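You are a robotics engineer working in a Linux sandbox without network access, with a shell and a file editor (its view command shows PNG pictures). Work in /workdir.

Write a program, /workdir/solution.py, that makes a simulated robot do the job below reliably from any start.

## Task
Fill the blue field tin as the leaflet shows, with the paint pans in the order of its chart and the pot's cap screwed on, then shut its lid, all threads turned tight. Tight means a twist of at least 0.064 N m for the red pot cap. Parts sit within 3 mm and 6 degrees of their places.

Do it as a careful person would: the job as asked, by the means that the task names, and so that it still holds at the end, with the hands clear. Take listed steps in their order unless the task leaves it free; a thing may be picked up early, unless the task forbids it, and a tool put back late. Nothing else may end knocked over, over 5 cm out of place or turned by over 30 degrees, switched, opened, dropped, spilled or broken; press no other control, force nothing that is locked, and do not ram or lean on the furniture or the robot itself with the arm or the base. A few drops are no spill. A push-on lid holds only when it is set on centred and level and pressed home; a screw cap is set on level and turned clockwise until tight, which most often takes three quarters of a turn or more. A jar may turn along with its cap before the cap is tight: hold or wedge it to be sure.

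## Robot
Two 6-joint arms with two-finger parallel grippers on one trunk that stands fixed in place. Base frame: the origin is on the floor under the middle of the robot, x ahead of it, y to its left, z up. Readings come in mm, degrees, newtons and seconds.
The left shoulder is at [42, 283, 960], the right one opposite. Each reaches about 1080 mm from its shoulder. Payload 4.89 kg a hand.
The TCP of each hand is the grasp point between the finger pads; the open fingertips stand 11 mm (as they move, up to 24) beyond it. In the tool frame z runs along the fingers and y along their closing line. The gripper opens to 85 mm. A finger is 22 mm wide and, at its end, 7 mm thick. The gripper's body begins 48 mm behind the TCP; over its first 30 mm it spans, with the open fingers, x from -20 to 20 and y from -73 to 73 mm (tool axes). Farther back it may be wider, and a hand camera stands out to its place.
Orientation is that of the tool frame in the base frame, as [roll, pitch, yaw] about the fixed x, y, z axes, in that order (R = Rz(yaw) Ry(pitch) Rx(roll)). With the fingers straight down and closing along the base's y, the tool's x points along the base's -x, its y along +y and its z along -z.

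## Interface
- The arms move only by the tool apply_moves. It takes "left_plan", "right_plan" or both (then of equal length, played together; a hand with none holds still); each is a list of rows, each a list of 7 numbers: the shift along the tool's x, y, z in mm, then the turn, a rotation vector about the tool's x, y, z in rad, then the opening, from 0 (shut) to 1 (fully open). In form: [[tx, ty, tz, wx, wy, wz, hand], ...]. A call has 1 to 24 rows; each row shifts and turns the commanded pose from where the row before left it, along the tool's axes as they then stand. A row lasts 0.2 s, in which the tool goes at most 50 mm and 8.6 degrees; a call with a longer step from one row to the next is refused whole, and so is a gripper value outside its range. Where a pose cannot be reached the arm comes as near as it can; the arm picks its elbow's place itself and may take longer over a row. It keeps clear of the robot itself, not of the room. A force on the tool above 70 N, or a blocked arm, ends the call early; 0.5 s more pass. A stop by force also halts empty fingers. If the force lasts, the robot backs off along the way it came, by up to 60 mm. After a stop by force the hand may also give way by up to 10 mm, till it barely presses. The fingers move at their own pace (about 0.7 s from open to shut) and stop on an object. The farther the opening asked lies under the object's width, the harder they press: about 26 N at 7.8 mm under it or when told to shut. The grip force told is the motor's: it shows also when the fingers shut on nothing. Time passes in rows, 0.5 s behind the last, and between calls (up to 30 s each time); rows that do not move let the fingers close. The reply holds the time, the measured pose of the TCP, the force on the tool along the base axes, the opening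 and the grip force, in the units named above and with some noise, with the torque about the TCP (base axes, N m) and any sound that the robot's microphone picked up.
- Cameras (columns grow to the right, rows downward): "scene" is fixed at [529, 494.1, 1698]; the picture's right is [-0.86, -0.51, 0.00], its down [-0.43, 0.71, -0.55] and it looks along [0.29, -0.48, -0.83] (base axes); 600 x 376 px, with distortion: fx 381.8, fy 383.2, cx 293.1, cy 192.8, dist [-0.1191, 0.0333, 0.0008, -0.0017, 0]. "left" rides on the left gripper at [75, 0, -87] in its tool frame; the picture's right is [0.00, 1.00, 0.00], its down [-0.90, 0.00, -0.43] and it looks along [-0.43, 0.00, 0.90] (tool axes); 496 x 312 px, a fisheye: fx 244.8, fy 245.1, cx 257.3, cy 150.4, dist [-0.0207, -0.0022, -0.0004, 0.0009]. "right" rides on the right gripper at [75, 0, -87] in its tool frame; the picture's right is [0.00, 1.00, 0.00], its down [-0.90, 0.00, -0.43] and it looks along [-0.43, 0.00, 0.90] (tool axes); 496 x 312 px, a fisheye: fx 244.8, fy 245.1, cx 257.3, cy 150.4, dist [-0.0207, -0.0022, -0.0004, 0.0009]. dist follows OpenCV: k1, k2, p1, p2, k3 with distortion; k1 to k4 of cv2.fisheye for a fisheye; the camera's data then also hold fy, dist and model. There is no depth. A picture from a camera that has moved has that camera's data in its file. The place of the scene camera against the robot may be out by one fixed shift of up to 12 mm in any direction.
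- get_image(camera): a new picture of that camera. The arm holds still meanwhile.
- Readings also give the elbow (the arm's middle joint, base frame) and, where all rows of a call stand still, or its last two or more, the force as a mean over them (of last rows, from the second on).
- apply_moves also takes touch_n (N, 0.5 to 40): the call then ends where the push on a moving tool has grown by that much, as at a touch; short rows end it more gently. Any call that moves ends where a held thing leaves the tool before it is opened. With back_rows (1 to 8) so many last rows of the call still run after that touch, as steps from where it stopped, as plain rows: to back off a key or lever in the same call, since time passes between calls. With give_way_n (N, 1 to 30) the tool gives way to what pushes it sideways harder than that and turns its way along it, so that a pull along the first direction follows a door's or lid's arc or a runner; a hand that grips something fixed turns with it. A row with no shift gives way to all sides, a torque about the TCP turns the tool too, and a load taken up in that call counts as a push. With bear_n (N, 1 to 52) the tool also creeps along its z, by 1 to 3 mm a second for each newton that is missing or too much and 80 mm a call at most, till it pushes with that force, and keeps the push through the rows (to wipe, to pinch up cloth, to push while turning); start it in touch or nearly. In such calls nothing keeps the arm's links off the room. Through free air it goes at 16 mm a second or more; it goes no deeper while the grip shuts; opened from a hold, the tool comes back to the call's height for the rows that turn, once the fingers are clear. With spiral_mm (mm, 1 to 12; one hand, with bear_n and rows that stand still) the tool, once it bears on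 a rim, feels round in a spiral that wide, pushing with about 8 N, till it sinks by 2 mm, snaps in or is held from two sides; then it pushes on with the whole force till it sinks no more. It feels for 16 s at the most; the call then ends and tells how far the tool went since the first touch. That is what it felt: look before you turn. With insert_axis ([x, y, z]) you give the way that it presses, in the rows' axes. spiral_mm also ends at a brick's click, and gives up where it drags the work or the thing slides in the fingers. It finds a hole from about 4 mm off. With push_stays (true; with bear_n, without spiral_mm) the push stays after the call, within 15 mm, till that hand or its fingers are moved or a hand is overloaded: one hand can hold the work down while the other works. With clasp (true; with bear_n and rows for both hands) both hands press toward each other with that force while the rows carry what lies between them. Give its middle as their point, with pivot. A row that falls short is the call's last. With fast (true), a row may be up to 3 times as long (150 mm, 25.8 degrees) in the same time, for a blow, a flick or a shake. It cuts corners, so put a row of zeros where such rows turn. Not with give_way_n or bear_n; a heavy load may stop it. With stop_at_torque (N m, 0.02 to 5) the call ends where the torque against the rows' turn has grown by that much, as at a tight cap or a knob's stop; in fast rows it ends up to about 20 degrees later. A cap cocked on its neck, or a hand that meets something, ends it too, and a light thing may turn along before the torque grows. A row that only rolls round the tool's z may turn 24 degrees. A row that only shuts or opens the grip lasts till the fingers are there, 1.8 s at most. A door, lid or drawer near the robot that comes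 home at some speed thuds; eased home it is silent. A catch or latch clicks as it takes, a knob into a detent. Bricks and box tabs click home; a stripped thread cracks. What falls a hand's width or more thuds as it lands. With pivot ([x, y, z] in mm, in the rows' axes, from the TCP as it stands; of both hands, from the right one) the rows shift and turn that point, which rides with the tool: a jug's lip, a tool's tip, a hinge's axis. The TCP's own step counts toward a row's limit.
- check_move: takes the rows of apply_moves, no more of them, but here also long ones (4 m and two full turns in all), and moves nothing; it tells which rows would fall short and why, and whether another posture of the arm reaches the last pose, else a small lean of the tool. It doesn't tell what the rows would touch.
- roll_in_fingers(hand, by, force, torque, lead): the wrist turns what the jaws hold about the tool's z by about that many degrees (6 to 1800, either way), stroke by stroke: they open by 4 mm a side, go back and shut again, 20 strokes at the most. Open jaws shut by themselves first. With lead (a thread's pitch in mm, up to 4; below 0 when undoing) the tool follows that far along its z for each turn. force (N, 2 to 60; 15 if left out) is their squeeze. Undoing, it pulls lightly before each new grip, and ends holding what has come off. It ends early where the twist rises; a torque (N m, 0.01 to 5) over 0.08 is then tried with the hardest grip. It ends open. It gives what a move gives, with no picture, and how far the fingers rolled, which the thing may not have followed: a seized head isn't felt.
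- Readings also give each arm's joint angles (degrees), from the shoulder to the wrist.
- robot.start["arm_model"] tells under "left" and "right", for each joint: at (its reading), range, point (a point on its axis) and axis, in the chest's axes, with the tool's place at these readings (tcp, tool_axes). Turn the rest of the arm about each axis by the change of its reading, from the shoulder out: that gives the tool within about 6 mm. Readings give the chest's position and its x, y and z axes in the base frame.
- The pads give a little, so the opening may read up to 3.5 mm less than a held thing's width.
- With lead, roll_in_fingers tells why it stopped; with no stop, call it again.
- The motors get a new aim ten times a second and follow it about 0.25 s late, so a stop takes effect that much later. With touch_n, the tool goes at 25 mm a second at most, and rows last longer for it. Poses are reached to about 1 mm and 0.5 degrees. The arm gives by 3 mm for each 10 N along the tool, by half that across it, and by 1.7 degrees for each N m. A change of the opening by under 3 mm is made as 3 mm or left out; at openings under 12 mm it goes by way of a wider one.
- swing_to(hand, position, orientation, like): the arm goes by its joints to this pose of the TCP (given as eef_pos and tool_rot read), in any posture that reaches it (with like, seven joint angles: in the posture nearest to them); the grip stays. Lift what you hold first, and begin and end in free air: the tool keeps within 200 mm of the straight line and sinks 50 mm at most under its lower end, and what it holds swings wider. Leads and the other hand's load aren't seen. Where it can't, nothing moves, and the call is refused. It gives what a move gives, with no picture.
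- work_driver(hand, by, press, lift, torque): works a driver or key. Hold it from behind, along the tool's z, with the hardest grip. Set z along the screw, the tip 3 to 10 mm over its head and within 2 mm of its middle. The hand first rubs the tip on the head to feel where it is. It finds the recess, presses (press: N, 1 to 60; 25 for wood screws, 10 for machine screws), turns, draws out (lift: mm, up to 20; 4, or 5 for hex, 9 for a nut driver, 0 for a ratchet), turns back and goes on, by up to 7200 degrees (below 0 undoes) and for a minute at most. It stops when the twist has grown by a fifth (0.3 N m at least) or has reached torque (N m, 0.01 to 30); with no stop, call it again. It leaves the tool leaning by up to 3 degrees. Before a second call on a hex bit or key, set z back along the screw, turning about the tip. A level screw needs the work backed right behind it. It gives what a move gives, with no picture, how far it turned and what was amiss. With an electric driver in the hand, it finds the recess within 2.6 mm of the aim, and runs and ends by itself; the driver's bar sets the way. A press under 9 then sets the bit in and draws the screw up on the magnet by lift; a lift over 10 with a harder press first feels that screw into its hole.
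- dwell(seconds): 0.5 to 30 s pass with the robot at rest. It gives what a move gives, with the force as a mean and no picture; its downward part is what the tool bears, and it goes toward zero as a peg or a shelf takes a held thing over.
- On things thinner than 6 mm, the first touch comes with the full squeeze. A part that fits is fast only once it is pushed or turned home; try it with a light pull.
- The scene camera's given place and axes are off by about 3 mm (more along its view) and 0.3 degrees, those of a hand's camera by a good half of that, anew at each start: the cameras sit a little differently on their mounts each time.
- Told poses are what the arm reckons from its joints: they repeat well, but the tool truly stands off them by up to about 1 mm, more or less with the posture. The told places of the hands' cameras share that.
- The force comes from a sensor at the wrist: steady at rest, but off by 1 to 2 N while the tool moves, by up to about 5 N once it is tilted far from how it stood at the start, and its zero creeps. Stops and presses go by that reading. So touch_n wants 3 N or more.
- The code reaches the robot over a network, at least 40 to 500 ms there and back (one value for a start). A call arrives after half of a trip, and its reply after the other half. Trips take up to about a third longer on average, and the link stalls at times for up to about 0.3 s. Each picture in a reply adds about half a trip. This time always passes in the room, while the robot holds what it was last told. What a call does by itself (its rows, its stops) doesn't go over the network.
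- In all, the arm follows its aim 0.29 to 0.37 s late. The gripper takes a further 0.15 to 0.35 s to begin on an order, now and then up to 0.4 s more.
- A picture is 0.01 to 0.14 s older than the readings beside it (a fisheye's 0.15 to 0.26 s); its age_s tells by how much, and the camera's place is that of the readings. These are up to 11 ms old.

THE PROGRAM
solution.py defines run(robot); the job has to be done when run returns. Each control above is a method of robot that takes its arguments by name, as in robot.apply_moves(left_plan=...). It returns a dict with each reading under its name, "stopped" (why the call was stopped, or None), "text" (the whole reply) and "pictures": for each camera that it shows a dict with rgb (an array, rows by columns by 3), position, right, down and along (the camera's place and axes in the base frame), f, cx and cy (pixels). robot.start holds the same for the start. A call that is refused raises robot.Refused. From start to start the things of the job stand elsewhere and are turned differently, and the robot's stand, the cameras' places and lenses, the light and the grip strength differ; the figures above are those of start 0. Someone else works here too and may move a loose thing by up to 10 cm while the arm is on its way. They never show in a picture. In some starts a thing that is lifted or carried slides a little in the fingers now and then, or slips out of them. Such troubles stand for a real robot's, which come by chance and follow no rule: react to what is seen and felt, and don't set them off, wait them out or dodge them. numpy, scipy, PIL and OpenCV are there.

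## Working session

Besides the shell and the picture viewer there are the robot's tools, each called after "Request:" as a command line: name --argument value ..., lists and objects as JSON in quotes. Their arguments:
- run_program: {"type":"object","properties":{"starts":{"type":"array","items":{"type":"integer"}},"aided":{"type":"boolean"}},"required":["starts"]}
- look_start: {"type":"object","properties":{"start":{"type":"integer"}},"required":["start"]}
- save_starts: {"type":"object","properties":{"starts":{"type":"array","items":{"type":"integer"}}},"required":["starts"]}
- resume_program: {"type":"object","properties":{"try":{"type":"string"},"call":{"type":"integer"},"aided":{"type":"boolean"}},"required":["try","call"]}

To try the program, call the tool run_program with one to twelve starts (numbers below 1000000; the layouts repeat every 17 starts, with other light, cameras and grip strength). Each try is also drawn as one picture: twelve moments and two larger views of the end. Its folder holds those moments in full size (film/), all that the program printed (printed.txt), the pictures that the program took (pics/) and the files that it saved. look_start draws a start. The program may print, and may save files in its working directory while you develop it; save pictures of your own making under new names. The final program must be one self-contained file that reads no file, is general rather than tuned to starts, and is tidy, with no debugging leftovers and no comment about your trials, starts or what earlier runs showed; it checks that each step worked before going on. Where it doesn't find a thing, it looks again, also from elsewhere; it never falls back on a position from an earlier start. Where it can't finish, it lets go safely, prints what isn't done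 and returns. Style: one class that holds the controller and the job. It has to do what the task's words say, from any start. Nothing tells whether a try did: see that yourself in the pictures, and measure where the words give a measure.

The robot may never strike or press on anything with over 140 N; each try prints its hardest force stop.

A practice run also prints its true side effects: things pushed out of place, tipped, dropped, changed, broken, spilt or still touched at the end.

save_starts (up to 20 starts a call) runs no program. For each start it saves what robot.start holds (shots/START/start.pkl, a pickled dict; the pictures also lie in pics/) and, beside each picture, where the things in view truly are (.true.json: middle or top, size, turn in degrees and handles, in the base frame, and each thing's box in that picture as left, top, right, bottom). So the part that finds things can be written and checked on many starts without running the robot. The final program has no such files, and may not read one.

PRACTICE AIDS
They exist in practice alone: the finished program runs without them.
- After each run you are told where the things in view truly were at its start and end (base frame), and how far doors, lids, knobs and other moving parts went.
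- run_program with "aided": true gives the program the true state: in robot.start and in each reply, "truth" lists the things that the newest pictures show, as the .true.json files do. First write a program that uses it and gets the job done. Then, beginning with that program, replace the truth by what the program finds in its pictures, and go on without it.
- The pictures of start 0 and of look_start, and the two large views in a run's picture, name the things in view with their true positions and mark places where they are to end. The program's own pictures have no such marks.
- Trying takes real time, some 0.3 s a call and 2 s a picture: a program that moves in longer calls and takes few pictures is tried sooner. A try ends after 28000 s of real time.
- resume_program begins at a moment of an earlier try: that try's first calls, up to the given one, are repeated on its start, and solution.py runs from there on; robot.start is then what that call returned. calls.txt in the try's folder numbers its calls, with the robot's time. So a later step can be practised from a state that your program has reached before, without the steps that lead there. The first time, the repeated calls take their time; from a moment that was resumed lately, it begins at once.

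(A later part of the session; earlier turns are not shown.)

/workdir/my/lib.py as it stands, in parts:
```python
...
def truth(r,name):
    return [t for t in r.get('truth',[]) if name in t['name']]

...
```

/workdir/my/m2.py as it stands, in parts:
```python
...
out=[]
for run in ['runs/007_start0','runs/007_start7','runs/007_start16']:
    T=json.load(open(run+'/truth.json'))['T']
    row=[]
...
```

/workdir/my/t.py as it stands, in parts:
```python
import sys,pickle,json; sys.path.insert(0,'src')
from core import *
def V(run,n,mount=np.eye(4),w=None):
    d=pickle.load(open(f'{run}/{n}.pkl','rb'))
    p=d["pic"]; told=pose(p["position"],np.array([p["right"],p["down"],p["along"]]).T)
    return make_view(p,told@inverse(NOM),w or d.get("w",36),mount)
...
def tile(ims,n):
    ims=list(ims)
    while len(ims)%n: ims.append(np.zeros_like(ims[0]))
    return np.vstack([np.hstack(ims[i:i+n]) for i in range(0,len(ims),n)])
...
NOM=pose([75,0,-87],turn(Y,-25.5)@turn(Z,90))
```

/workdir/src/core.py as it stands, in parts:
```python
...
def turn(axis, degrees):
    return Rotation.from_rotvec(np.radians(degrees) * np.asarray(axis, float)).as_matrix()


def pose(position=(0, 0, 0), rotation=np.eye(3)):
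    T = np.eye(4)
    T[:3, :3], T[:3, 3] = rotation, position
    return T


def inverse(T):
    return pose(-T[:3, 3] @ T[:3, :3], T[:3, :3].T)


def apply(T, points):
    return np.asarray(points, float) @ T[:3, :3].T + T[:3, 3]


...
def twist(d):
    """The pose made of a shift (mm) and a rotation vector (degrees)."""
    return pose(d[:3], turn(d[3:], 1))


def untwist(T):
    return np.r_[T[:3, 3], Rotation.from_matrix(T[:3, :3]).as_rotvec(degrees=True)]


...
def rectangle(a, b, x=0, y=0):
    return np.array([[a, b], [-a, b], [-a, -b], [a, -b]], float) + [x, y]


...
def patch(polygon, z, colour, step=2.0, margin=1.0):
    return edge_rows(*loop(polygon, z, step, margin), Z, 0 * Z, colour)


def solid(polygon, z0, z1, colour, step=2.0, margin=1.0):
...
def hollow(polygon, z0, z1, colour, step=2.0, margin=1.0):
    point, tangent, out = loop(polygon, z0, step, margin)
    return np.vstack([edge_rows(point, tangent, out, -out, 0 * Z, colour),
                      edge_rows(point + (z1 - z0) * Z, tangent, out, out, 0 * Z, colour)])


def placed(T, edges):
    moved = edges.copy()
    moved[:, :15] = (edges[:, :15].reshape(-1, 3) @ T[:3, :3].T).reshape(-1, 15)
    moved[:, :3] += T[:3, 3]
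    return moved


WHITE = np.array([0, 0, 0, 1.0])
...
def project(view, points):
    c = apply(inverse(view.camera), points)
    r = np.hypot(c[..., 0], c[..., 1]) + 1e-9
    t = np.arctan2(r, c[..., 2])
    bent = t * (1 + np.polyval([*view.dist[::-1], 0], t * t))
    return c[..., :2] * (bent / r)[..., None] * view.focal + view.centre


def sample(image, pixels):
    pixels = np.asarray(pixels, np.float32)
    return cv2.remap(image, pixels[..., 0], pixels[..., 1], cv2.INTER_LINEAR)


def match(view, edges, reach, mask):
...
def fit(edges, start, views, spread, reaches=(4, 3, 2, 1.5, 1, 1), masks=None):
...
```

View /workdir/my/a.png

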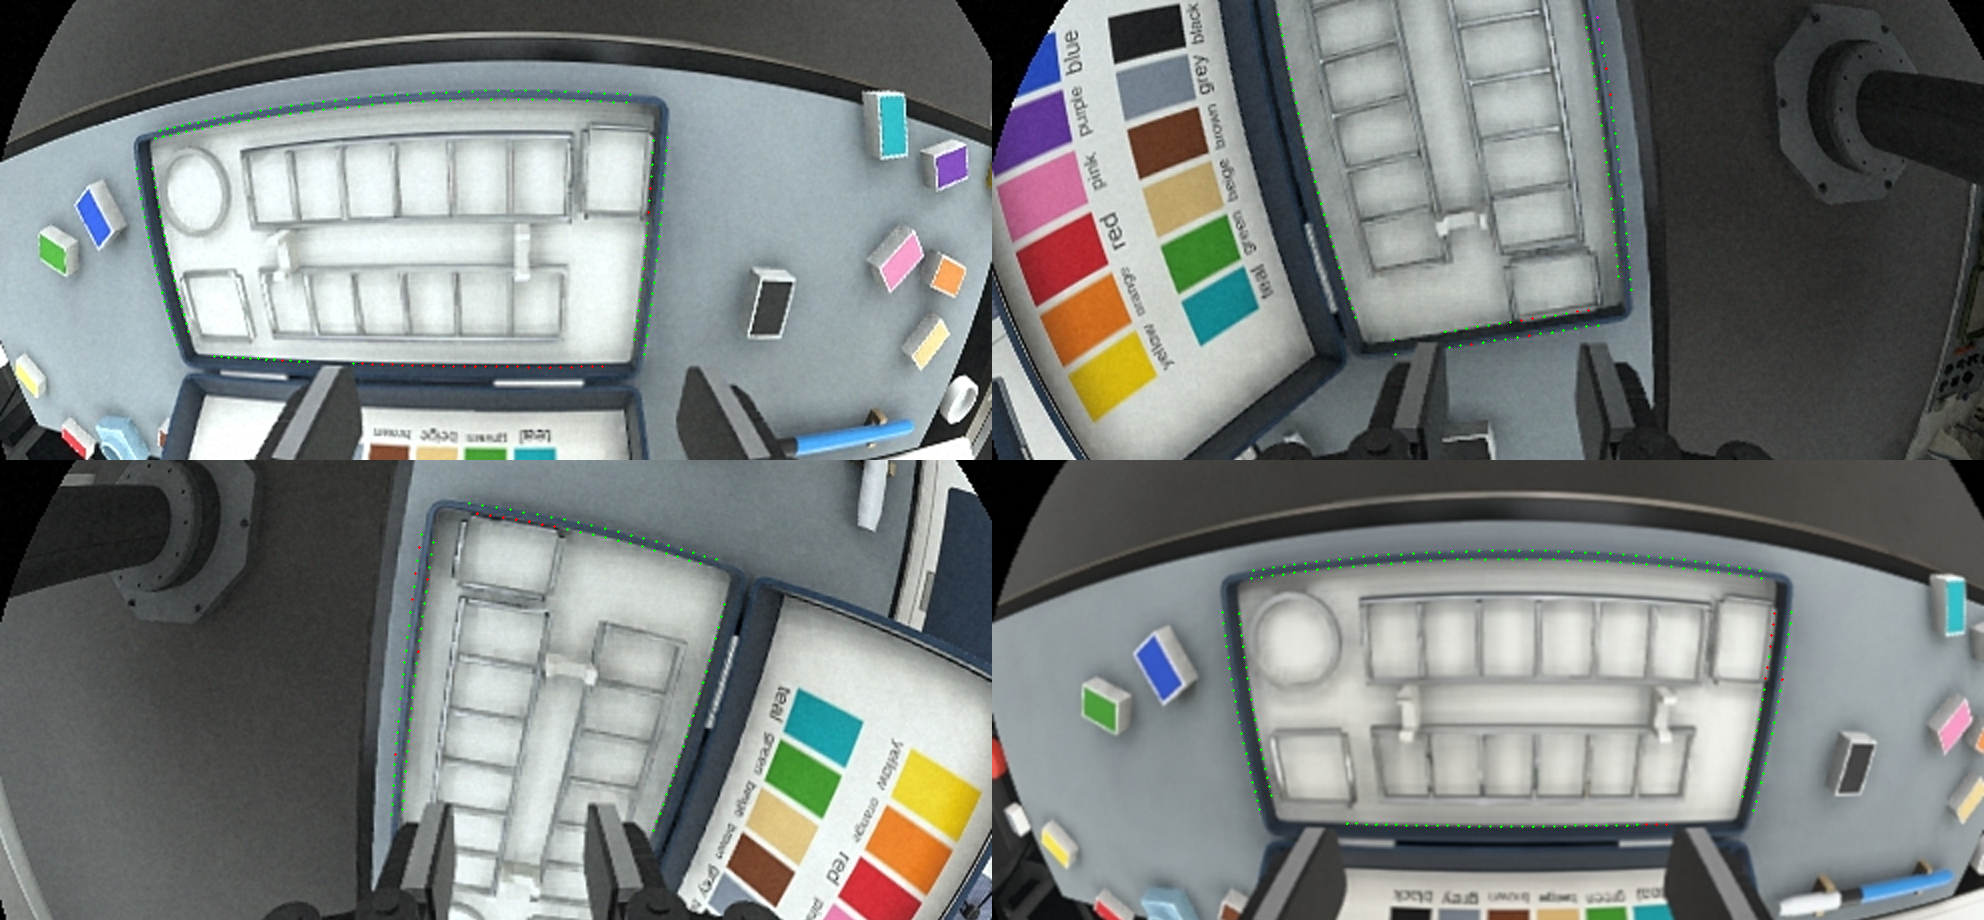

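```bash
cd /workdir; python - <<'E'
import sys; sys.path.insert(0,'my')
from t import *
ims=[]
for k in range(16):
    v=V('runs/004_start14',f'tin{k}',w=85); print(k,v.tool[:3,3],v.tool[:3,2],v.tool[:3,0]); ims.append(v.rgb[:,:,::-1])
cv2.imwrite('my/a.png',cv2.resize(tile(ims,4),None,fx=.8,fy=.8))
E
grep -n "tin" runs/004_start14/solution.py | tail; head -30 runs/005_start14/printed.txt | cut -c1-200
```

```text
0 [668.45  -4.34 970.44] [-0.43  0.   -0.9 ] [-0.9   0.    0.43]
1 [650.89  -4.11 871.06] [-0.43  0.   -0.9 ] [-0.9   0.    0.43]
2 [650.89  51.15 835.56] [-0.43  0.   -0.9 ] [-0.9   0.    0.43]
3 [650.59 -59.21 835.36] [-0.43  0.   -0.9 ] [-0.9   0.    0.43]
4 [650.79 -59.21 940.66] [-0.43  0.   -0.9 ] [-0.9   0.    0.43]
5 [711.07 230.99 940.95] [-0.43  0.   -0.9 ] [-0.9   0.    0.43]
6 [590.93  -3.89 951.78] [-0. -0. -1.] [-1.  0.  0.]
7 [638.04  -4.09 882.59] [-0. -0. -1.] [-1.  0.  0.]
8 [650.23  -4.49 812.38] [-0. -0. -1.] [-1.  0.  0.]
9 [650.04  60.4  812.01] [ 0.  0. -1.] [-1.  0. -0.]
10 [649.95 -69.79 812.11] [ 0.  0. -1.] [-1.  0. -0.]
11 [620.54 -69.61 812.3 ] [ 0.  0. -1.] [-1.  0. -0.]
12 [620.32  60.65 812.3 ] [ 0. -0. -1.] [-1.  0. -0.]
13 [710.74 180.67 852.01] [ 0.  0. -1.] [-1.  0. -0.]
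14 [750.31 180.73 817.16] [ 0. -0. -1.] [-1.  0. -0.]
15 [749.99 280.52 817.27] [ 0.  0. -1.] [-1.  0. -0.]
100:        a.shot('left',f'tin{k}'); k+=1
103:        a.shot('left',f'tin{k}'); k+=1
107:        a.shot('left',f'tin{k}'); k+=1
85 t=10.4 p=[624.9, 145.6, 799.7] rot=[179.9, 0.3, -90.1] F=[0.3, 0.0, 0.2] T=[-0.01, 0.04, 0.01] w=85.2 gf=0.2 stop=None []
STOP stopped in row 18 (left hand): the force on the tool changed by as much as was asked; the commanded pose now lies on the row's line, as far along as the tool got
[]
85 t=15.1 p=[625.0, 145.5, 768.5] rot=[179.9, 0.3, -90.1] F=[-0.5, 0.5, 1.9] T=[-0.07, -0.08, 0.01] w=85.2 gf=0.6 stop=stopped in row 18 (left hand): the force on the tool changed by as much as was as
    t=16.6 p=[625.0, 145.5, 768.5] rot=[179.9, 0.3, -90.1] F=[-0.7, 0.6, 1.0] T=[-0.08, -0.09, 0.01] w=85.2 gf=0.0 stop=None []
70 t=20.2 p=[624.5, 145.5, 800.1] rot=[-179.9, -0.4, -90.1] F=[0.0, -0.2, -0.1] T=[0.01, 0.0, -0.01] w=70.4 gf=0.0 stop=None []
STOP stopped in row 16 (left hand): the force on the tool changed by as much as was asked; the commanded pose now lies on the row's line, as far along as the tool got
[]
70 t=24.4 p=[624.9, 145.5, 774.1] rot=[180.0, -0.3, -90.1] F=[0.4, -0.3, 1.1] T=[0.02, 0.04, 0.0] w=70.4 gf=0.2 stop=stopped in row 16 (left hand): the force on the tool changed by as much as was aske
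    t=25.9 p=[624.8, 145.5, 774.2] rot=[-179.9, -0.4, -90.1] F=[0.3, 0.1, 1.0] T=[0.0, 0.03, 0.0] w=70.4 gf=0.1 stop=None []
55 t=29.5 p=[625.2, 139.3, 799.6] rot=[179.9, 0.0, -89.9] F=[0.3, 0.3, 0.3] T=[-0.04, 0.04, -0.01] w=55.2 gf=0.1 stop=None []
STOP stopped in row 13 (left hand): the force on the tool changed by as much as was asked; the commanded pose now lies on the row's line, as far along as the tool got
[]
55 t=33.2 p=[625.4, 138.9, 778.0] rot=[179.9, 0.0, -89.9] F=[-0.3, 0.0, 1.0] T=[-0.03, -0.04, 0.0] w=55.2 gf=0.3 stop=stopped in row 13 (left hand): the force on the tool changed by as much as was ask
    t=34.8 p=[625.5, 138.9, 778.0] rot=[179.9, 0.0, -89.9] F=[-0.1, -0.2, 0.6] T=[0.02, 0.0, 0.01] w=55.2 gf=0.1 stop=None []
40 t=38.4 p=[624.5, 140.0, 799.5] rot=[179.9, 0.0, -89.9] F=[-0.3, -0.4, 0.3] T=[0.06, -0.03, -0.01] w=40.4 gf=0.0 stop=None []
STOP stopped in row 12 (left hand): the force on the tool changed by as much as was asked; the commanded pose now lies on the row's line, as far along as the tool got
[]
40 t=41.8 p=[624.4, 140.3, 780.4] rot=[179.9, 0.0, -89.9] F=[0.1, 0.3, 1.1] T=[-0.06, 0.03, 0.01] w=40.4 gf=0.0 stop=stopped in row 12 (left hand): the force on the tool changed by as much as was aske
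    t=43.4 p=[624.4, 140.3, 780.4] rot=[179.9, 0.0, -89.9] F=[0.3, 0.5, 0.5] T=[-0.08, 0.05, 0.01] w=40.4 gf=0.0 stop=None []
30 t=47.0 p=[625.0, 139.8, 799.7] rot=[179.9, 0.0, -89.9] F=[-0.6, 0.1, -0.3] T=[-0.02, -0.07, -0.01] w=30.4 gf=0.1 stop=None []
STOP stopped in row 11 (left hand): the force on the tool changed by as much as was asked; the commanded pose now lies on the row's line, as far along as the tool got
[]
30 t=50.3 p=[625.8, 140.2, 781.0] rot=[179.9, 0.0, -89.9] F=[-0.5, -0.9, 1.1] T=[0.11, -0.06, 0.02] w=30.4 gf=0.1 stop=stopped in row 11 (left hand): the force on the tool changed by as much as was as
    t=51.8 p=[625.7, 140.2, 781.0] rot=[179.9, 0.0, -89.9] F=[-0.4, -0.9, 0.6] T=[0.13, -0.05, 0.02] w=30.4 gf=0.1 stop=None []
20 t=55.3 p=[624.0, 140.2, 799.8] rot=[-179.9, -0.1, -89.9] F=[-0.5, 0.1, -0.2] T=[-0.02, -0.07, 0.0] w=20.4 gf=0.0 stop=None []
STOP stopped in row 12 (left hand): the force on the tool changed by as much as was asked; the commanded pose now lies on the row's line, as far along as the tool got
[]
20 t=58.7 p=[624.4, 140.0, 782.2] rot=[-179.9, -0.1, -89.9] F=[-0.1, -0.9, 0.4] T=[0.1, 0.0, 0.02] w=20.4 gf=0.1 stop=stopped in row 12 (left hand): the force on the tool changed by as much as was ask
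    t=60.2 p=[624.4, 140.0, 782.2] rot=[-179.9, -0.1, -89.9] F=[-0.3, -0.6, 0.2] T=[0.08, -0.02, 0.01] w=20.4 gf=0.1 stop=None []
```

View /workdir/my/a.png

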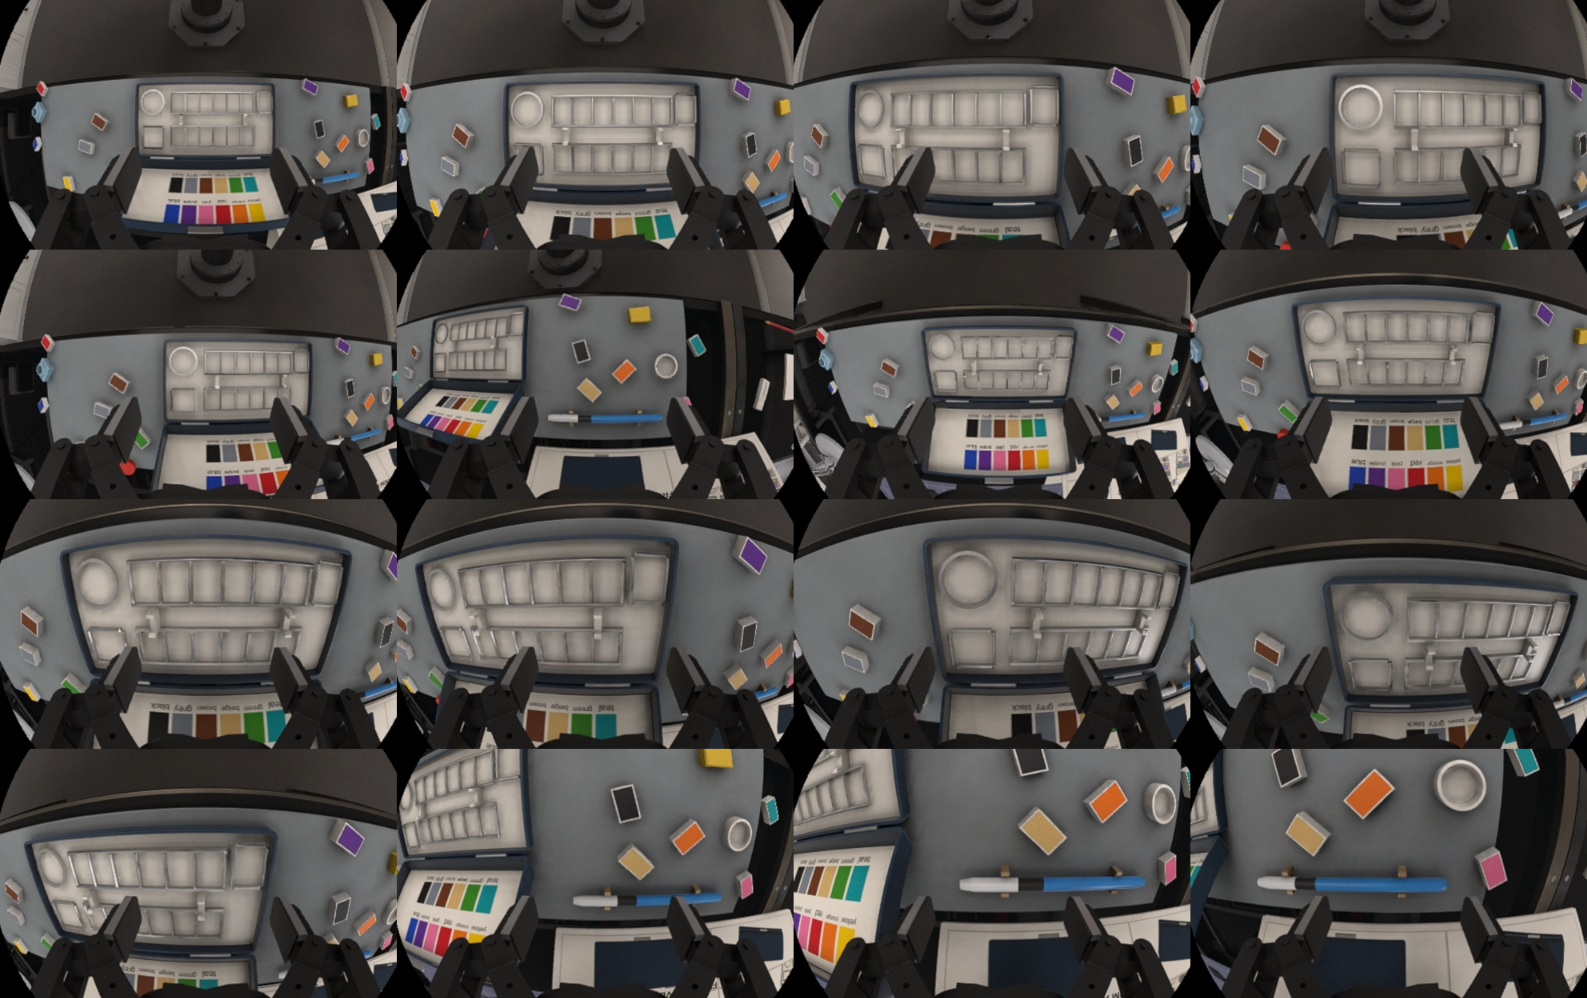

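```bash
cd /workdir; cat > my/cal1.py <<'E'
import sys; sys.path.insert(0,'my')
from t import *
q0=np.array([58.3,113.3,61.2,116,4,13.7])
def tin_edges(q):
    a,b,A,B,zf,zt=q
    out=solid(rectangle(A,B),0,zt,-WHITE,5,8); 
    return np.vstack([hollow(rectangle(a,b),zf,zt,WHITE,5,8),out[out[:,0]<A-1]])
E0=tin_edges(q0)
D=np.zeros((len(E0),3,7))
for col,k in((0,0),(1,1),(0,2),(1,3)):
    m=(np.abs(np.abs(E0[:,col])-q0[k])<1e-6)&(np.abs(E0[:,3+col])<.5); D[m,col,k]=np.sign(E0[m,col])
D[np.abs(E0[:,2])<1e-6,2,4]=1; D[np.abs(E0[:,2]-q0[5])<1e-6,2,5]=1
D[np.abs(E0[:,0]-q0[0])<1e-6,0,6]=1
def edges(x):
    E=E0.copy(); E[:,:3]+=D@x[:7]; return E
sets=[([V('runs/004_start14',f'tin{k}',w=85) for k in range(15)],np.array([637.3,-5,758]),'runs/004_start14left')]
for run in ['runs/007_start0','runs/007_start7','runs/007_start16']:
    c=json.load(open(run+'/truth.json'))['tin']
    for h in ['left','right']:
        sets.append(([V(run,f'{h}_tin{k}') for k in range(3)],np.array([c[0]-.7,c[1],758]),run+h))
def unpack(x,i): 
    y=x[7+10*i:17+10*i]; return pose(sets[i][1]+y[:3],turn(Z,y[3])),inverse(NOM)@twist(y[4:])@NOM
x=np.zeros(7+10*len(sets)); sd=np.r_[[5]*6,1e-3,np.tile([9,9,9,3,1.5,1.5,1.5,.2,.2,.2],len(sets))]
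for reach in [4,3,2,1.5,1,1,1,1]:
    Js,os,ts=[],[],[]
    for i,(vs,c,_) in enumerate(sets):
        T,M=unpack(x,i); E=placed(T,edges(x))
        for v in vs:
            v.camera=v.told@M; p,n,o,t=match(v,E,reach,v.mask)
            idx=np.array([np.argmin(np.abs(E[:,:3]-a).sum(1)) for a in p])
            J=np.zeros((len(p),len(x))); J[:,:7]=np.einsum('ni,nik->nk',n@T[:3,:3],D[idx]); k=7+10*i
            J[:,k:k+3]=n; J[:,k+3]=np.radians(np.cross(p-T[:3,3],n)[:,2])
            nt=n@v.tool[:3,:3]; J[:,k+4:k+7]=-nt; J[:,k+7:k+10]=-np.radians(np.cross(apply(inverse(v.tool),p),nt))
            Js.append(J); os.append(o); ts.append(t)
    J,o,t=np.vstack(Js),np.concatenate(os),np.concatenate(ts); d=0*x
    for _ in range(4):
        w=t/(1+((o-J@d)/reach)**2)**2; d=np.linalg.solve((J.T*w)@J+np.diag(1/sd**2),J.T@(w*o)-x/sd**2)
    x=x+d; print(reach,x[:7]+np.r_[q0[:4],0,q0[5],0],np.median(np.abs(o-J@d)))
for i in range(len(sets)): print(sets[i][2],x[7+10*i:17+10*i])
pickle.dump({sets[i][2]:unpack(x,i) for i in range(len(sets))},open('my/cal.pkl','wb'))
for i,(vs,c,nm) in enumerate(sets):
    T,M=unpack(x,i)
    for v in vs:
        v.camera=v.told@M; T2,s=fit(edges(x),T,[v],[2,2,.01,.01,.01,1],(2,1,1,1)); print(nm[5:],untwist(inverse(T)@T2)[[0,1,5]],round(s,2))
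E
time python my/cal1.py
```

```text
4 [ 58.22 113.26  60.94 116.23  -0.28  12.7   -0.  ] 0.27451457247259087
3 [ 58.23 113.34  61.08 116.22   0.21  12.88  -0.  ] 0.24598576025191382
2 [ 58.31 113.45  61.24 116.21   0.59  13.19  -0.  ] 0.2377340693156751
1.5 [ 58.35 113.49  61.3  116.21   0.71  13.32  -0.  ] 0.24329112077586346
1 [ 58.37 113.51  61.33 116.21   0.83  13.42  -0.  ] 0.2378375336277696
1 [ 58.37 113.51  61.32 116.21   0.84  13.43  -0.  ] 0.24178841850080174
1 [ 58.37 113.51  61.32 116.21   0.86  13.43  -0.  ] 0.24254270041824982
1 [ 58.37 113.51  61.32 116.2    0.83  13.43  -0.  ] 0.23856970031654662
runs/004_start14left [ 0.82 -0.39  0.8  -0.01 -0.87 -0.04  0.31  0.01 -0.12 -0.14]
runs/007_start0left [-0.78 -1.01 -0.5   0.14  0.1   0.63  0.01  0.04 -0.18  0.01]
runs/007_start0right [ 0.08 -0.61  4.69  0.11  0.1   0.28  0.12  0.09 -0.15  0.  ]
runs/007_start7left [-1.59 -0.3  -2.06 -0.14 -0.47  0.11  0.01  0.39  0.06 -0.01]
runs/007_start7right [-1.2  -0.65 -1.73 -0.    0.14  0.92 -0.06 -0.   -0.21  0.01]
runs/007_start16left [-1.02  0.02 -0.27 -0.09 -2.06  1.73 -0.01  0.25 -0.14  0.01]
runs/007_start16right [-0.28 -0.17 -0.04  0.07 -1.13  1.64 -0.02  0.03 -0.13  0.02]
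004_start14left [ 0.31 -0.17 -0.05] 0.84
004_start14left [ 0.15 -0.11 -0.05] 0.77
004_start14left [-0.01 -0.05  0.01] 0.79
004_start14left [-0.13 -0.04 -0.05] 0.75
004_start14left [-0.26 -0.26  0.13] 0.79
004_start14left [ 0.11  0.05 -0.08] 0.9
004_start14left [-0.07  0.06  0.03] 0.91
004_start14left [-0.12  0.17  0.04] 0.73
004_start14left [-0.04  0.03 -0.  ] 0.78
004_start14left [ 0.05 -0.08 -0.  ] 0.82
004_start14left [-0.12  0.28  0.03] 0.73
004_start14left [ 0.12 -0.14  0.08] 0.68
004_start14left [ 0.04 -0.09 -0.03] 0.76
004_start14left [-0.23  0.35  0.06] 0.93
004_start14left [ 0.04 -1.26 -0.05] 0.73
007_start0left [ 0.08 -0.14  0.01] 0.94
007_start0left [-0.24 -0.06 -0.2 ] 0.85
007_start0left [-0.1   0.34 -0.11] 0.84
007_start0right [ 0.01  0.09 -0.02] 0.91
007_start0right [ 0.02 -0.29 -0.05] 0.86
007_start0right [-0.04 -0.14  0.13] 0.9
007_start7left [-0.05 -0.13  0.05] 0.83
007_start7left [0.16 0.42 0.16] 0.87
007_start7left [-0.02  0.06 -0.16] 0.86
007_start7right [-0.03  0.11 -0.01] 0.9
007_start7right [0.05 0.05 0.06] 0.83
007_start7right [ 0.01 -0.29 -0.02] 0.91
007_start16left [-0.08 -0.11  0.08] 0.94
007_start16left [0.1  0.34 0.01] 0.8
007_start16left [ 0.02 -0.05 -0.28] 0.82
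007_start16right [-0.02  0.05  0.05] 0.92
007_start16right [ 0.1  -0.   -0.09] 0.8
007_start16right [ 0.02 -0.58 -0.06] 0.86
real	0m2.676s
user	0m3.083s
sys	0m0.353s
```

```bash
cd /workdir; for d in -0.5 0.5; do sed "s/picture\[\"cx\"\], picture\[\"cy\"\]\])/picture[\"cx\"], picture[\"cy\"]]) + $d/" src/core.py > /tmp/core.py; sed "s#sys.path.insert(0,'src')#sys.path.insert(0,'/tmp')#" my/t.py > /tmp/t.py; sed "s#sys.path.insert(0,'my')#sys.path.insert(0,'/tmp')#; s#my/cal.pkl#/tmp/cal.pkl#" my/cal1.py > /tmp/cal1.py; echo $d; python /tmp/cal1.py | sed -n 8,15p; done
```

```text
-0.5
1 [ 58.38 113.52  61.32 116.21   0.8   13.46  -0.  ] 0.24081492619031586
runs/004_start14left [ 0.75 -0.15  0.76 -0.02 -0.6  -0.05  0.5   0.11 -0.01 -0.08]
runs/007_start0left [-0.74 -1.01 -0.37  0.19  0.35  0.36  0.02  0.12 -0.08  0.  ]
runs/007_start0right [ 0.07 -0.56  4.84  0.14  0.4  -0.04  0.13  0.15 -0.09 -0.  ]
runs/007_start7left [-1.54 -0.27 -1.98 -0.09 -0.17 -0.19  0.02  0.46  0.13 -0.01]
runs/007_start7right [-1.2  -0.61 -1.59  0.04  0.43  0.6  -0.05  0.05 -0.15  0.01]
runs/007_start16left [-0.97  0.03 -0.14 -0.03 -1.8   1.47 -0.01  0.33 -0.05  0.01]
runs/007_start16right [-0.3  -0.13  0.11  0.1  -0.78  1.34 -0.02  0.09 -0.08  0.02]
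0.5
1 [ 58.36 113.5   61.33 116.2    0.88  13.4   -0.  ] 0.23475922815759595
runs/004_start14left [ 0.83 -0.62  0.82 -0.   -1.09 -0.03  0.14 -0.09 -0.23 -0.2 ]
runs/007_start0left [-0.83 -1.03 -0.63  0.08 -0.17  0.89  0.01 -0.04 -0.25  0.01]
runs/007_start0right [ 0.08 -0.64  4.54  0.07 -0.19  0.56  0.11  0.02 -0.22  0.  ]
runs/007_start7left [-1.64 -0.29 -2.19 -0.19 -0.72  0.35  0.01  0.3  -0.01 -0.01]
runs/007_start7right [-1.2  -0.68 -1.91 -0.03 -0.18  1.21 -0.06 -0.07 -0.26  0.01]
runs/007_start16left [-1.07 -0.01 -0.39 -0.14 -2.29  2.   -0.01  0.18 -0.24  0.01]
runs/007_start16right [-0.28 -0.24 -0.19  0.03 -1.44  2.01 -0.03 -0.   -0.18  0.02]
```

```bash
cd /workdir; cat >> my/t.py <<'E'
CAL=pickle.load(open('my/cal.pkl','rb'))
TINE=np.vstack([hollow(rectangle(58.4,113.5),4,13.4,WHITE,5,8),(lambda o:o[o[:,0]<60])(solid(rectangle(61.3,116.2),0.8,13.4,-WHITE,5,8))])
def rect(v,T,xr,yr,z,res):
    x,y=np.meshgrid(np.arange(xr[1],xr[0],-res),np.arange(yr[1],yr[0],-res),indexing='ij')
    u=project(v,apply(T,np.stack([x,y,0*x+z],-1))).astype(np.float32)
    return cv2.remap(v.rgb.astype(np.float32),u[...,0],u[...,1],cv2.INTER_CUBIC),sample(v.mask,u)
def ticks(im,xr,yr,res,step=10):
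    im=np.ascontiguousarray(np.clip(im,0,255).astype(np.uint8)[:,:,::-1])
    for y in range(-500,500,step):
        for x in range(-500,500,step):
            u,v=int(round((yr[1]-y)/res)),int(round((xr[1]-x)/res))
            if 0<=u<im.shape[1] and 0<=v<im.shape[0]:
                im[max(v-1,0):v+2,u]=im[v,max(u-1,0):u+2]=(0,0,255)
                if v<step/res: cv2.putText(im,str(y),(u-10,12),0,.4,(0,200,255),1)
                if u<step/res: cv2.putText(im,str(x),(2,v+4),0,.4,(0,200,255),1)
    return im
E
python - <<'E'
import sys; sys.path.insert(0,'my')
from t import *
xr,yr,res=(-65,65),(-120,120),0.125
acc=0;ws=0
for key,(T,M) in CAL.items():
    h='left' if key.endswith('left') else 'right'; run=key[:-len(h)]
    names=[f'tin{k}' for k in (1,2,3,7,8,9,10)] if '004' in key else [f'{h}_tin{k}' for k in range(3)]
    for n in names:
        v=V(run,n,M,85 if '004' in key else None); T2,s=fit(TINE,T,[v],[.5,.5,.01,.01,.01,.3],(1,1))
        im,m=rect(v,T2,xr,yr,7,res); im*=170/np.median(im[m>.9])
        x,y=np.meshgrid(np.arange(xr[1],xr[0],-res),np.arange(yr[1],yr[0],-res),indexing='ij'); c=apply(inverse(T2),v.camera[:3,3])
        w=m*np.exp(-((x-c[0])**2+(y-c[1])**2)/c[2]**2/.15)+1e-9; acc=acc+im*w[...,None]; ws=ws+w
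im=acc/ws[...,None]; np.save('my/tinmean.npy',im)
cv2.imwrite('my/a.png',ticks((im-60)*1.8,xr,yr,res))
from scipy.signal import find_peaks
g=im.mean(2); xs=np.arange(xr[1],xr[0],-res); ys=np.arange(yr[1],yr[0],-res)
def prof(axis,lo,hi):
    if axis=='y': p=g[(xs>lo)&(xs<hi)].mean(0); c=ys
    else: p=g[:,(ys>lo)&(ys<hi)].mean(1); c=xs
    p=ndimage.gaussian_filter1d(p,6); print(axis,lo,hi,c[find_peaks(-p,prominence=6)[0]])
prof('y',20,35); prof('y',-35,-22)
for y in (68,46,23,0,-22,-44,98,-87): prof('x',y-5,y+5)
E
```

```text
y 20 35 [ 115.12   79.12   56.62   35.5    13.     -9.38  -31.88  -54.12  -68.38 -115.12]
y -35 -22 [ 114.62   83.12   56.25   33.62   13.25   -9.25  -32.38  -53.88  -66.   -104.75 -114.38]
x 63 73 [ 61.    42.38   8.88 -10.88 -45.25 -59.5 ]
x 41 51 [ 42.25   9.25 -11.25 -45.25 -59.5 ]
x 18 28 [ 42.25   9.38 -11.12 -42.38 -45.25 -59.5 ]
x -5 5 [ 42.25   9.38 -11.25 -45.25 -59.5 ]
x -27 -17 [ 42.25   9.12 -10.75 -45.12 -59.62]
x -49 -39 [ 42.12   8.62  -9.75 -45.12 -59.5 ]
x 93 103 [-13.12 -49.88 -59.5 ]
x -92 -82 [ 59.12  45.5   10.25 -11.   -45.88 -59.38]
```

View /workdir/my/a.png

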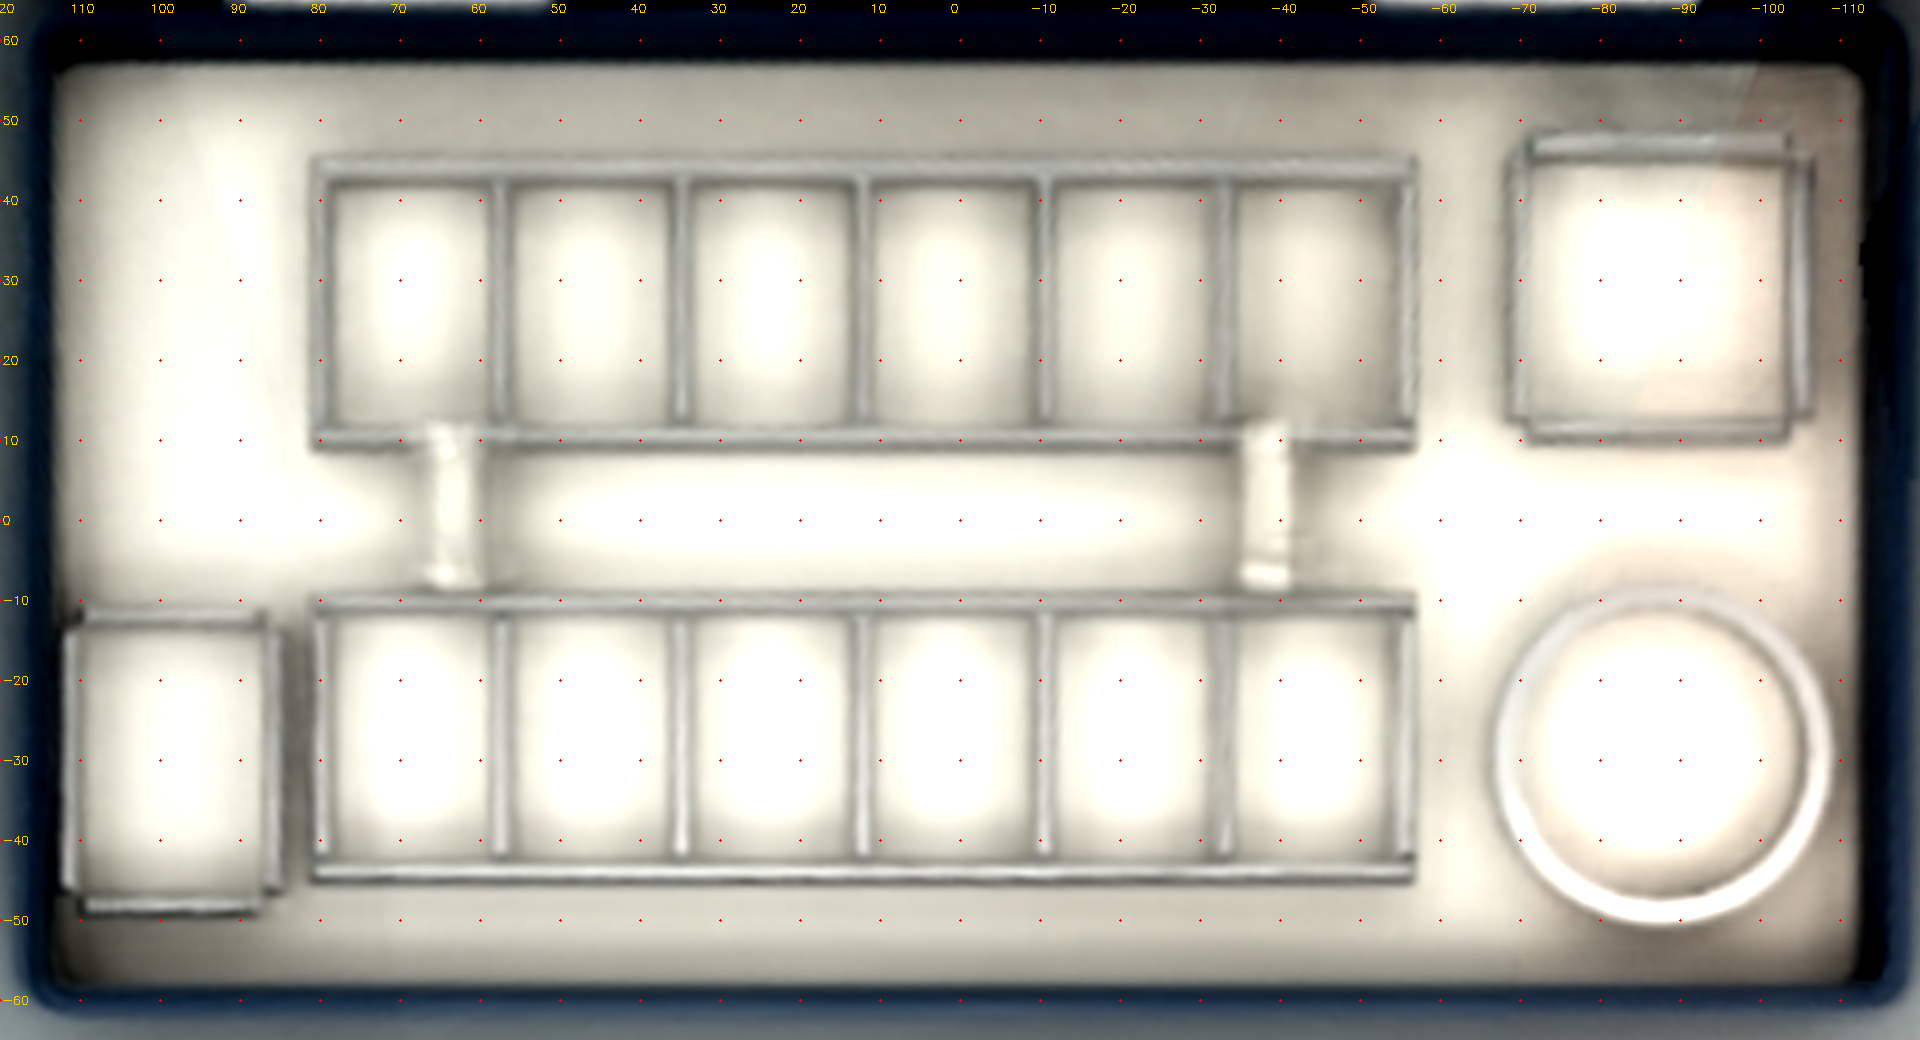

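```bash
cd /workdir; python - <<'E'
import sys; sys.path.insert(0,'my')
from t import *
views=[]
for key,(T,M) in CAL.items():
    h='left' if key.endswith('left') else 'right'; run=key[:-len(h)]
    names=[f'tin{k}' for k in (1,2,3,7,8,9,10,11,12,13)] if '004' in key else [f'{h}_tin{k}' for k in range(3)]
    for n in names:
        v=V(run,n,M,85 if '004' in key else None); T2,s=fit(TINE,T,[v],[.5,.5,.01,.01,.01,.3],(1,1)); views.append((v,T2))
res=.2
for name,(cx,cy),(a,b),ring in [('dish',(-29.5,-87.5),(22.5,22.5),1),('pot',(29,-87.3),(21,21),0),('sponge',(-30,98.5),(21,14),0),('pan3b',(27,23.4),(20,14),0),('pan4f',(-27,.8),(20,14),0)]:
    rows=[]
    for v,T in views:
        im,m=rect(v,T,(cx-a,cx+a+1e-3),(cy-b,cy+b+1e-3),6.5,res)
        if m.min()<.9: continue
        g=im.mean(2); g=ndimage.gaussian_filter(g,3)-ndimage.gaussian_filter(g,12); g=np.abs(ndimage.gaussian_gradient_magnitude(im.mean(2),2.5)); g=ndimage.gaussian_filter(np.sqrt(g),4)
        k=14; r=cv2.matchTemplate(np.pad(g,k,mode='edge').astype(np.float32),g[::-1,::-1].astype(np.float32).copy(),cv2.TM_CCOEFF_NORMED)
        i,j=np.unravel_index(r.argmax(),r.shape); c=apply(inverse(T),v.camera[:3,3])
        rows.append([cx-(i-k)*res/2,cy-(j-k)*res/2,(cx-c[0])/c[2],(cy-c[1])/c[2],r.max()])
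    R=np.array(rows); R=R[R[:,4]>.5]
    print(name,len(R),'x',np.polyfit(R[:,2],R[:,0],1),np.median(R[:,0]),R[:,0].std().round(2),'y',np.polyfit(R[:,3],R[:,1],1),np.median(R[:,1]),R[:,1].std().round(2))
# chart
ims=[]
for ang,off in [(118,17)]:
  for v,T in [views[3],views[11],views[12],views[23]]:
    Lid=T@pose([62.5,0,14],turn(Y,ang))
    im,m=rect(v,Lid,(-130,5),(-125,125),off,.28); ims.append(ticks(im*1.1,(-130,5),(-125,125),.28))
cv2.imwrite('my/a.png',tile(ims,2))
E
```

```text
dish 10 x [  1.84 -29.74] -29.299999999999997 0.89 y [ -1.16 -86.98] -86.1 0.52
pot 9 x [-1.88 29.01] 28.0 0.37 y [ -1.71 -87.2 ] -86.5 0.46
sponge 18 x [  0.47 -30.39] -30.5 0.46 y [-1.71 98.55] 97.85 0.61
pan3b 16 x [-0.49 25.87] 25.6 0.15 y [-3.3  23.65] 23.75 0.78
pan4f 17 x [ -4.85 -27.24] -27.3 0.68 y [-3.01  1.09] 1.4000000000000001 0.84
```

View /workdir/my/a.png

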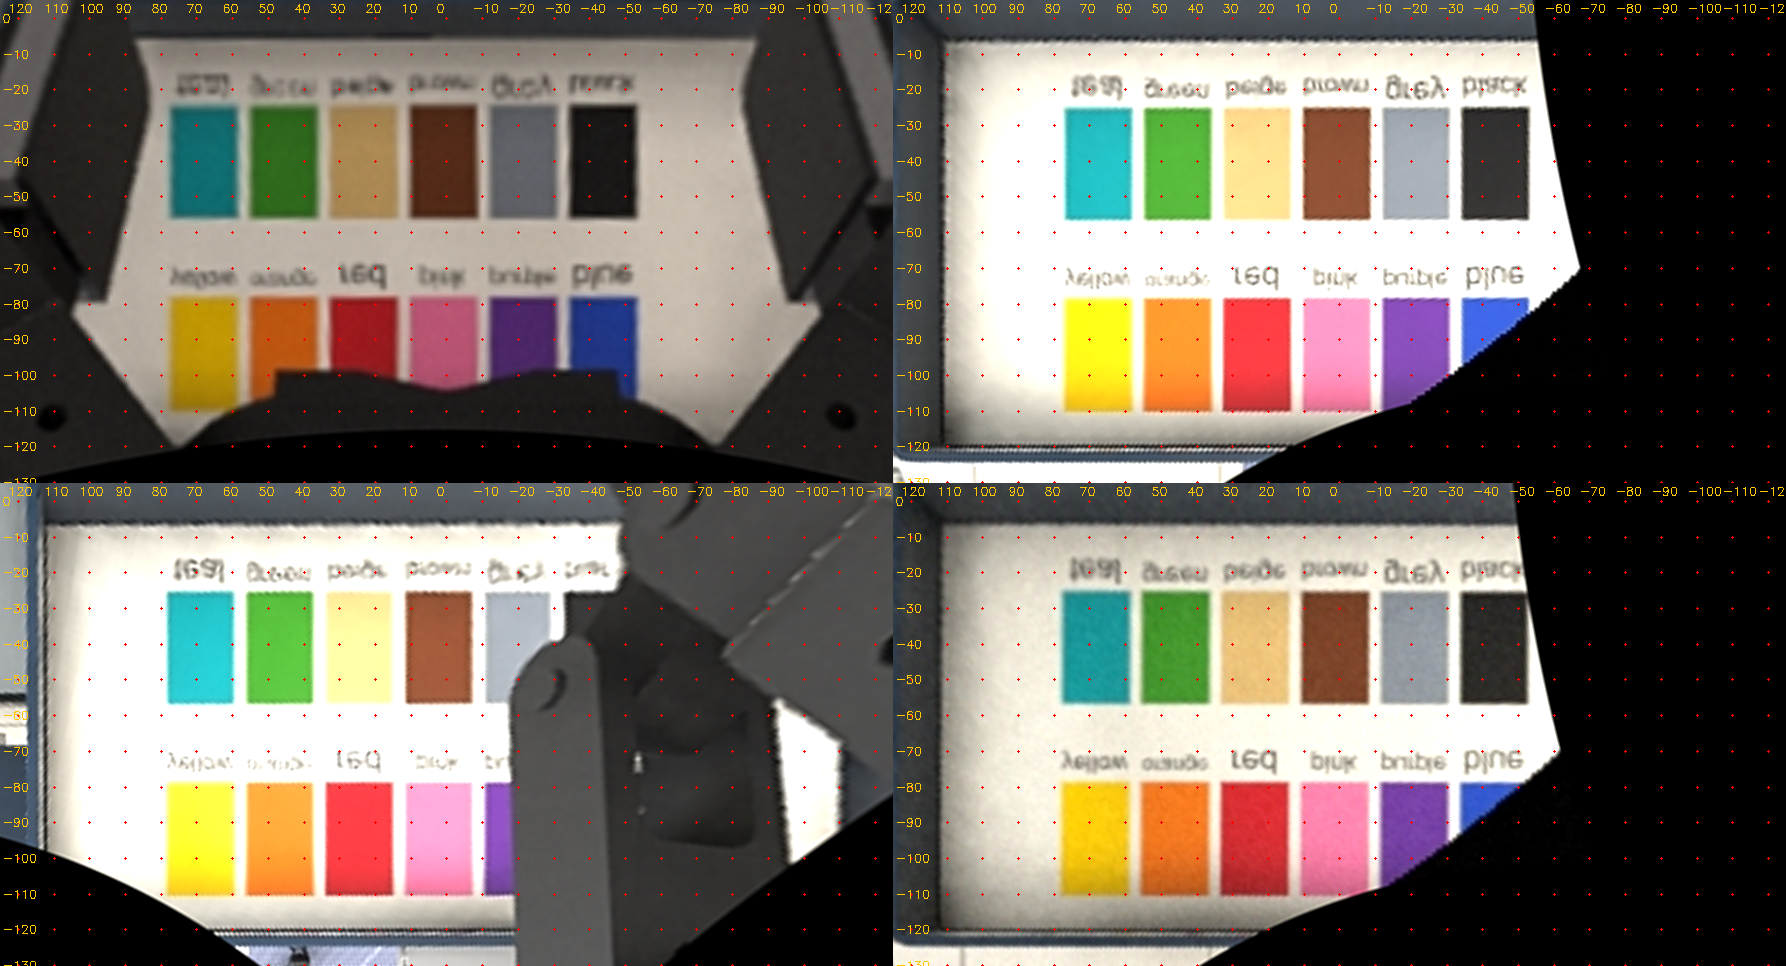

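```bash
cd /workdir; cat >> my/t.py <<'E'
def bundle(edges_of,x,sd,items,reaches=(3,2,1.5,1,1,1),show=False):
    """items: list of (view, mask); edges_of(x,i) gives world edges for item i"""
    x0=np.array(x,float); x=x0.copy(); sd=np.array(sd,float)
    for reach in reaches:
        Js,os,ts=[],[],[]
        for i,(v,m) in enumerate(items):
            E=edges_of(x,i); r=match(v,E,reach,v.mask if m is None else m)
            if r is None: continue
            p,n,o,t=r; idx=np.array([np.argmin(np.abs(E[:,:3]-a).sum(1)) for a in p])
            J=np.stack([(n*(edges_of(x+1e-4*e,i)[idx,:3]-p)).sum(1)/1e-4 for e in np.eye(len(x))],1)
            Js.append(J); os.append(o); ts.append(t)
        J,o,t=np.vstack(Js),np.concatenate(os),np.concatenate(ts); d=0*x
        for _ in range(4):
            w=t/(1+((o-J@d)/reach)**2)**2; H=(J.T*w)@J+np.diag(1/sd**2); d=np.linalg.solve(H,J.T@(w*o)-(x-x0)/sd**2)
        x=x+d
        if show: print(reach,x,np.median(np.abs(o-J@d)))
    return x,np.sqrt(np.diag(np.linalg.inv(H))),np.median(np.abs(o-J@d))
def tin_views():
    views=[]
    for key,(T,M) in CAL.items():
        h='left' if key.endswith('left') else 'right'; run=key[:-len(h)]
        names=[f'tin{k}' for k in (0,1,2,3,4,5,6,7,8,9,10,11,12,13)] if '004' in key else [f'{h}_tin{k}' for k in range(3)]
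        for n in names:
            v=V(run,n,M,85 if '004' in key else None); T2,s=fit(TINE,T,[v],[.3,.1,.01,.01,.01,.1],(1,1)); views.append((v,T2))
    return views
E
python - <<'E'
import sys; sys.path.insert(0,'my')
from t import *
views=tin_views()
U=patch(rectangle(15.7,9.4),0,-WHITE,5,1.5); U[:,9:12]*=-1
def edges(x,i):
    ang,z,x1,x2,y0,pitch,a,b=x; out=[]
    for r in (x1,x2):
        for k in range(6):
            E=U.copy(); E[:,0]*=a/15.7; E[:,1]*=b/9.4; E[:,:3]+=[r,y0+pitch*(2.5-k),z]; out.append(E)
    return placed(views[i][1]@pose([62.5,0,14],turn(Y,ang)),np.vstack(out))
print(bundle(edges,[118,17.5,-41,-94.3,12,22.3,15.7,9.4],[3,3,3,3,3,1,1,1],[(v,None) for v,T in views],(2,1,1)))
E
python - <<'E'
import sys; sys.path.insert(0,'my')
from t import *
ims=[]
for run,n,c in [('runs/008_start14','cap_a',None),('runs/009_start14','cap_b',None),('runs/009_start14','cap_c',None),('runs/009_start14','cap_d',None),('runs/008_start14','pot_c',None),('runs/008_start14','pot_d',None),('runs/008_start14','dish_c',None),('runs/008_start14','dish_d',None),('runs/008_start14','sponge_c',None),('runs/008_start14','sponge_d',None),('runs/008_start14','pot_f',None),('runs/010_start14','capped',None)]:
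    v=V(run,n); im=v.rgb[110:250,185:335,::-1]; ims.append(cv2.resize(np.clip(im*1.3,0,255).astype(np.uint8),None,fx=2.6,fy=2.6,interpolation=cv2.INTER_CUBIC))
cv2.imwrite('my/a.png',tile(ims,4))
E
```

```text
(array([117.94,  19.76, -39.58, -93.93,  12.29,  22.59,  16.08,   9.53]), array([0.13, 0.16, 0.08, 0.06, 0.02, 0.01, 0.03, 0.02]), np.float64(0.3278774540988255))
```

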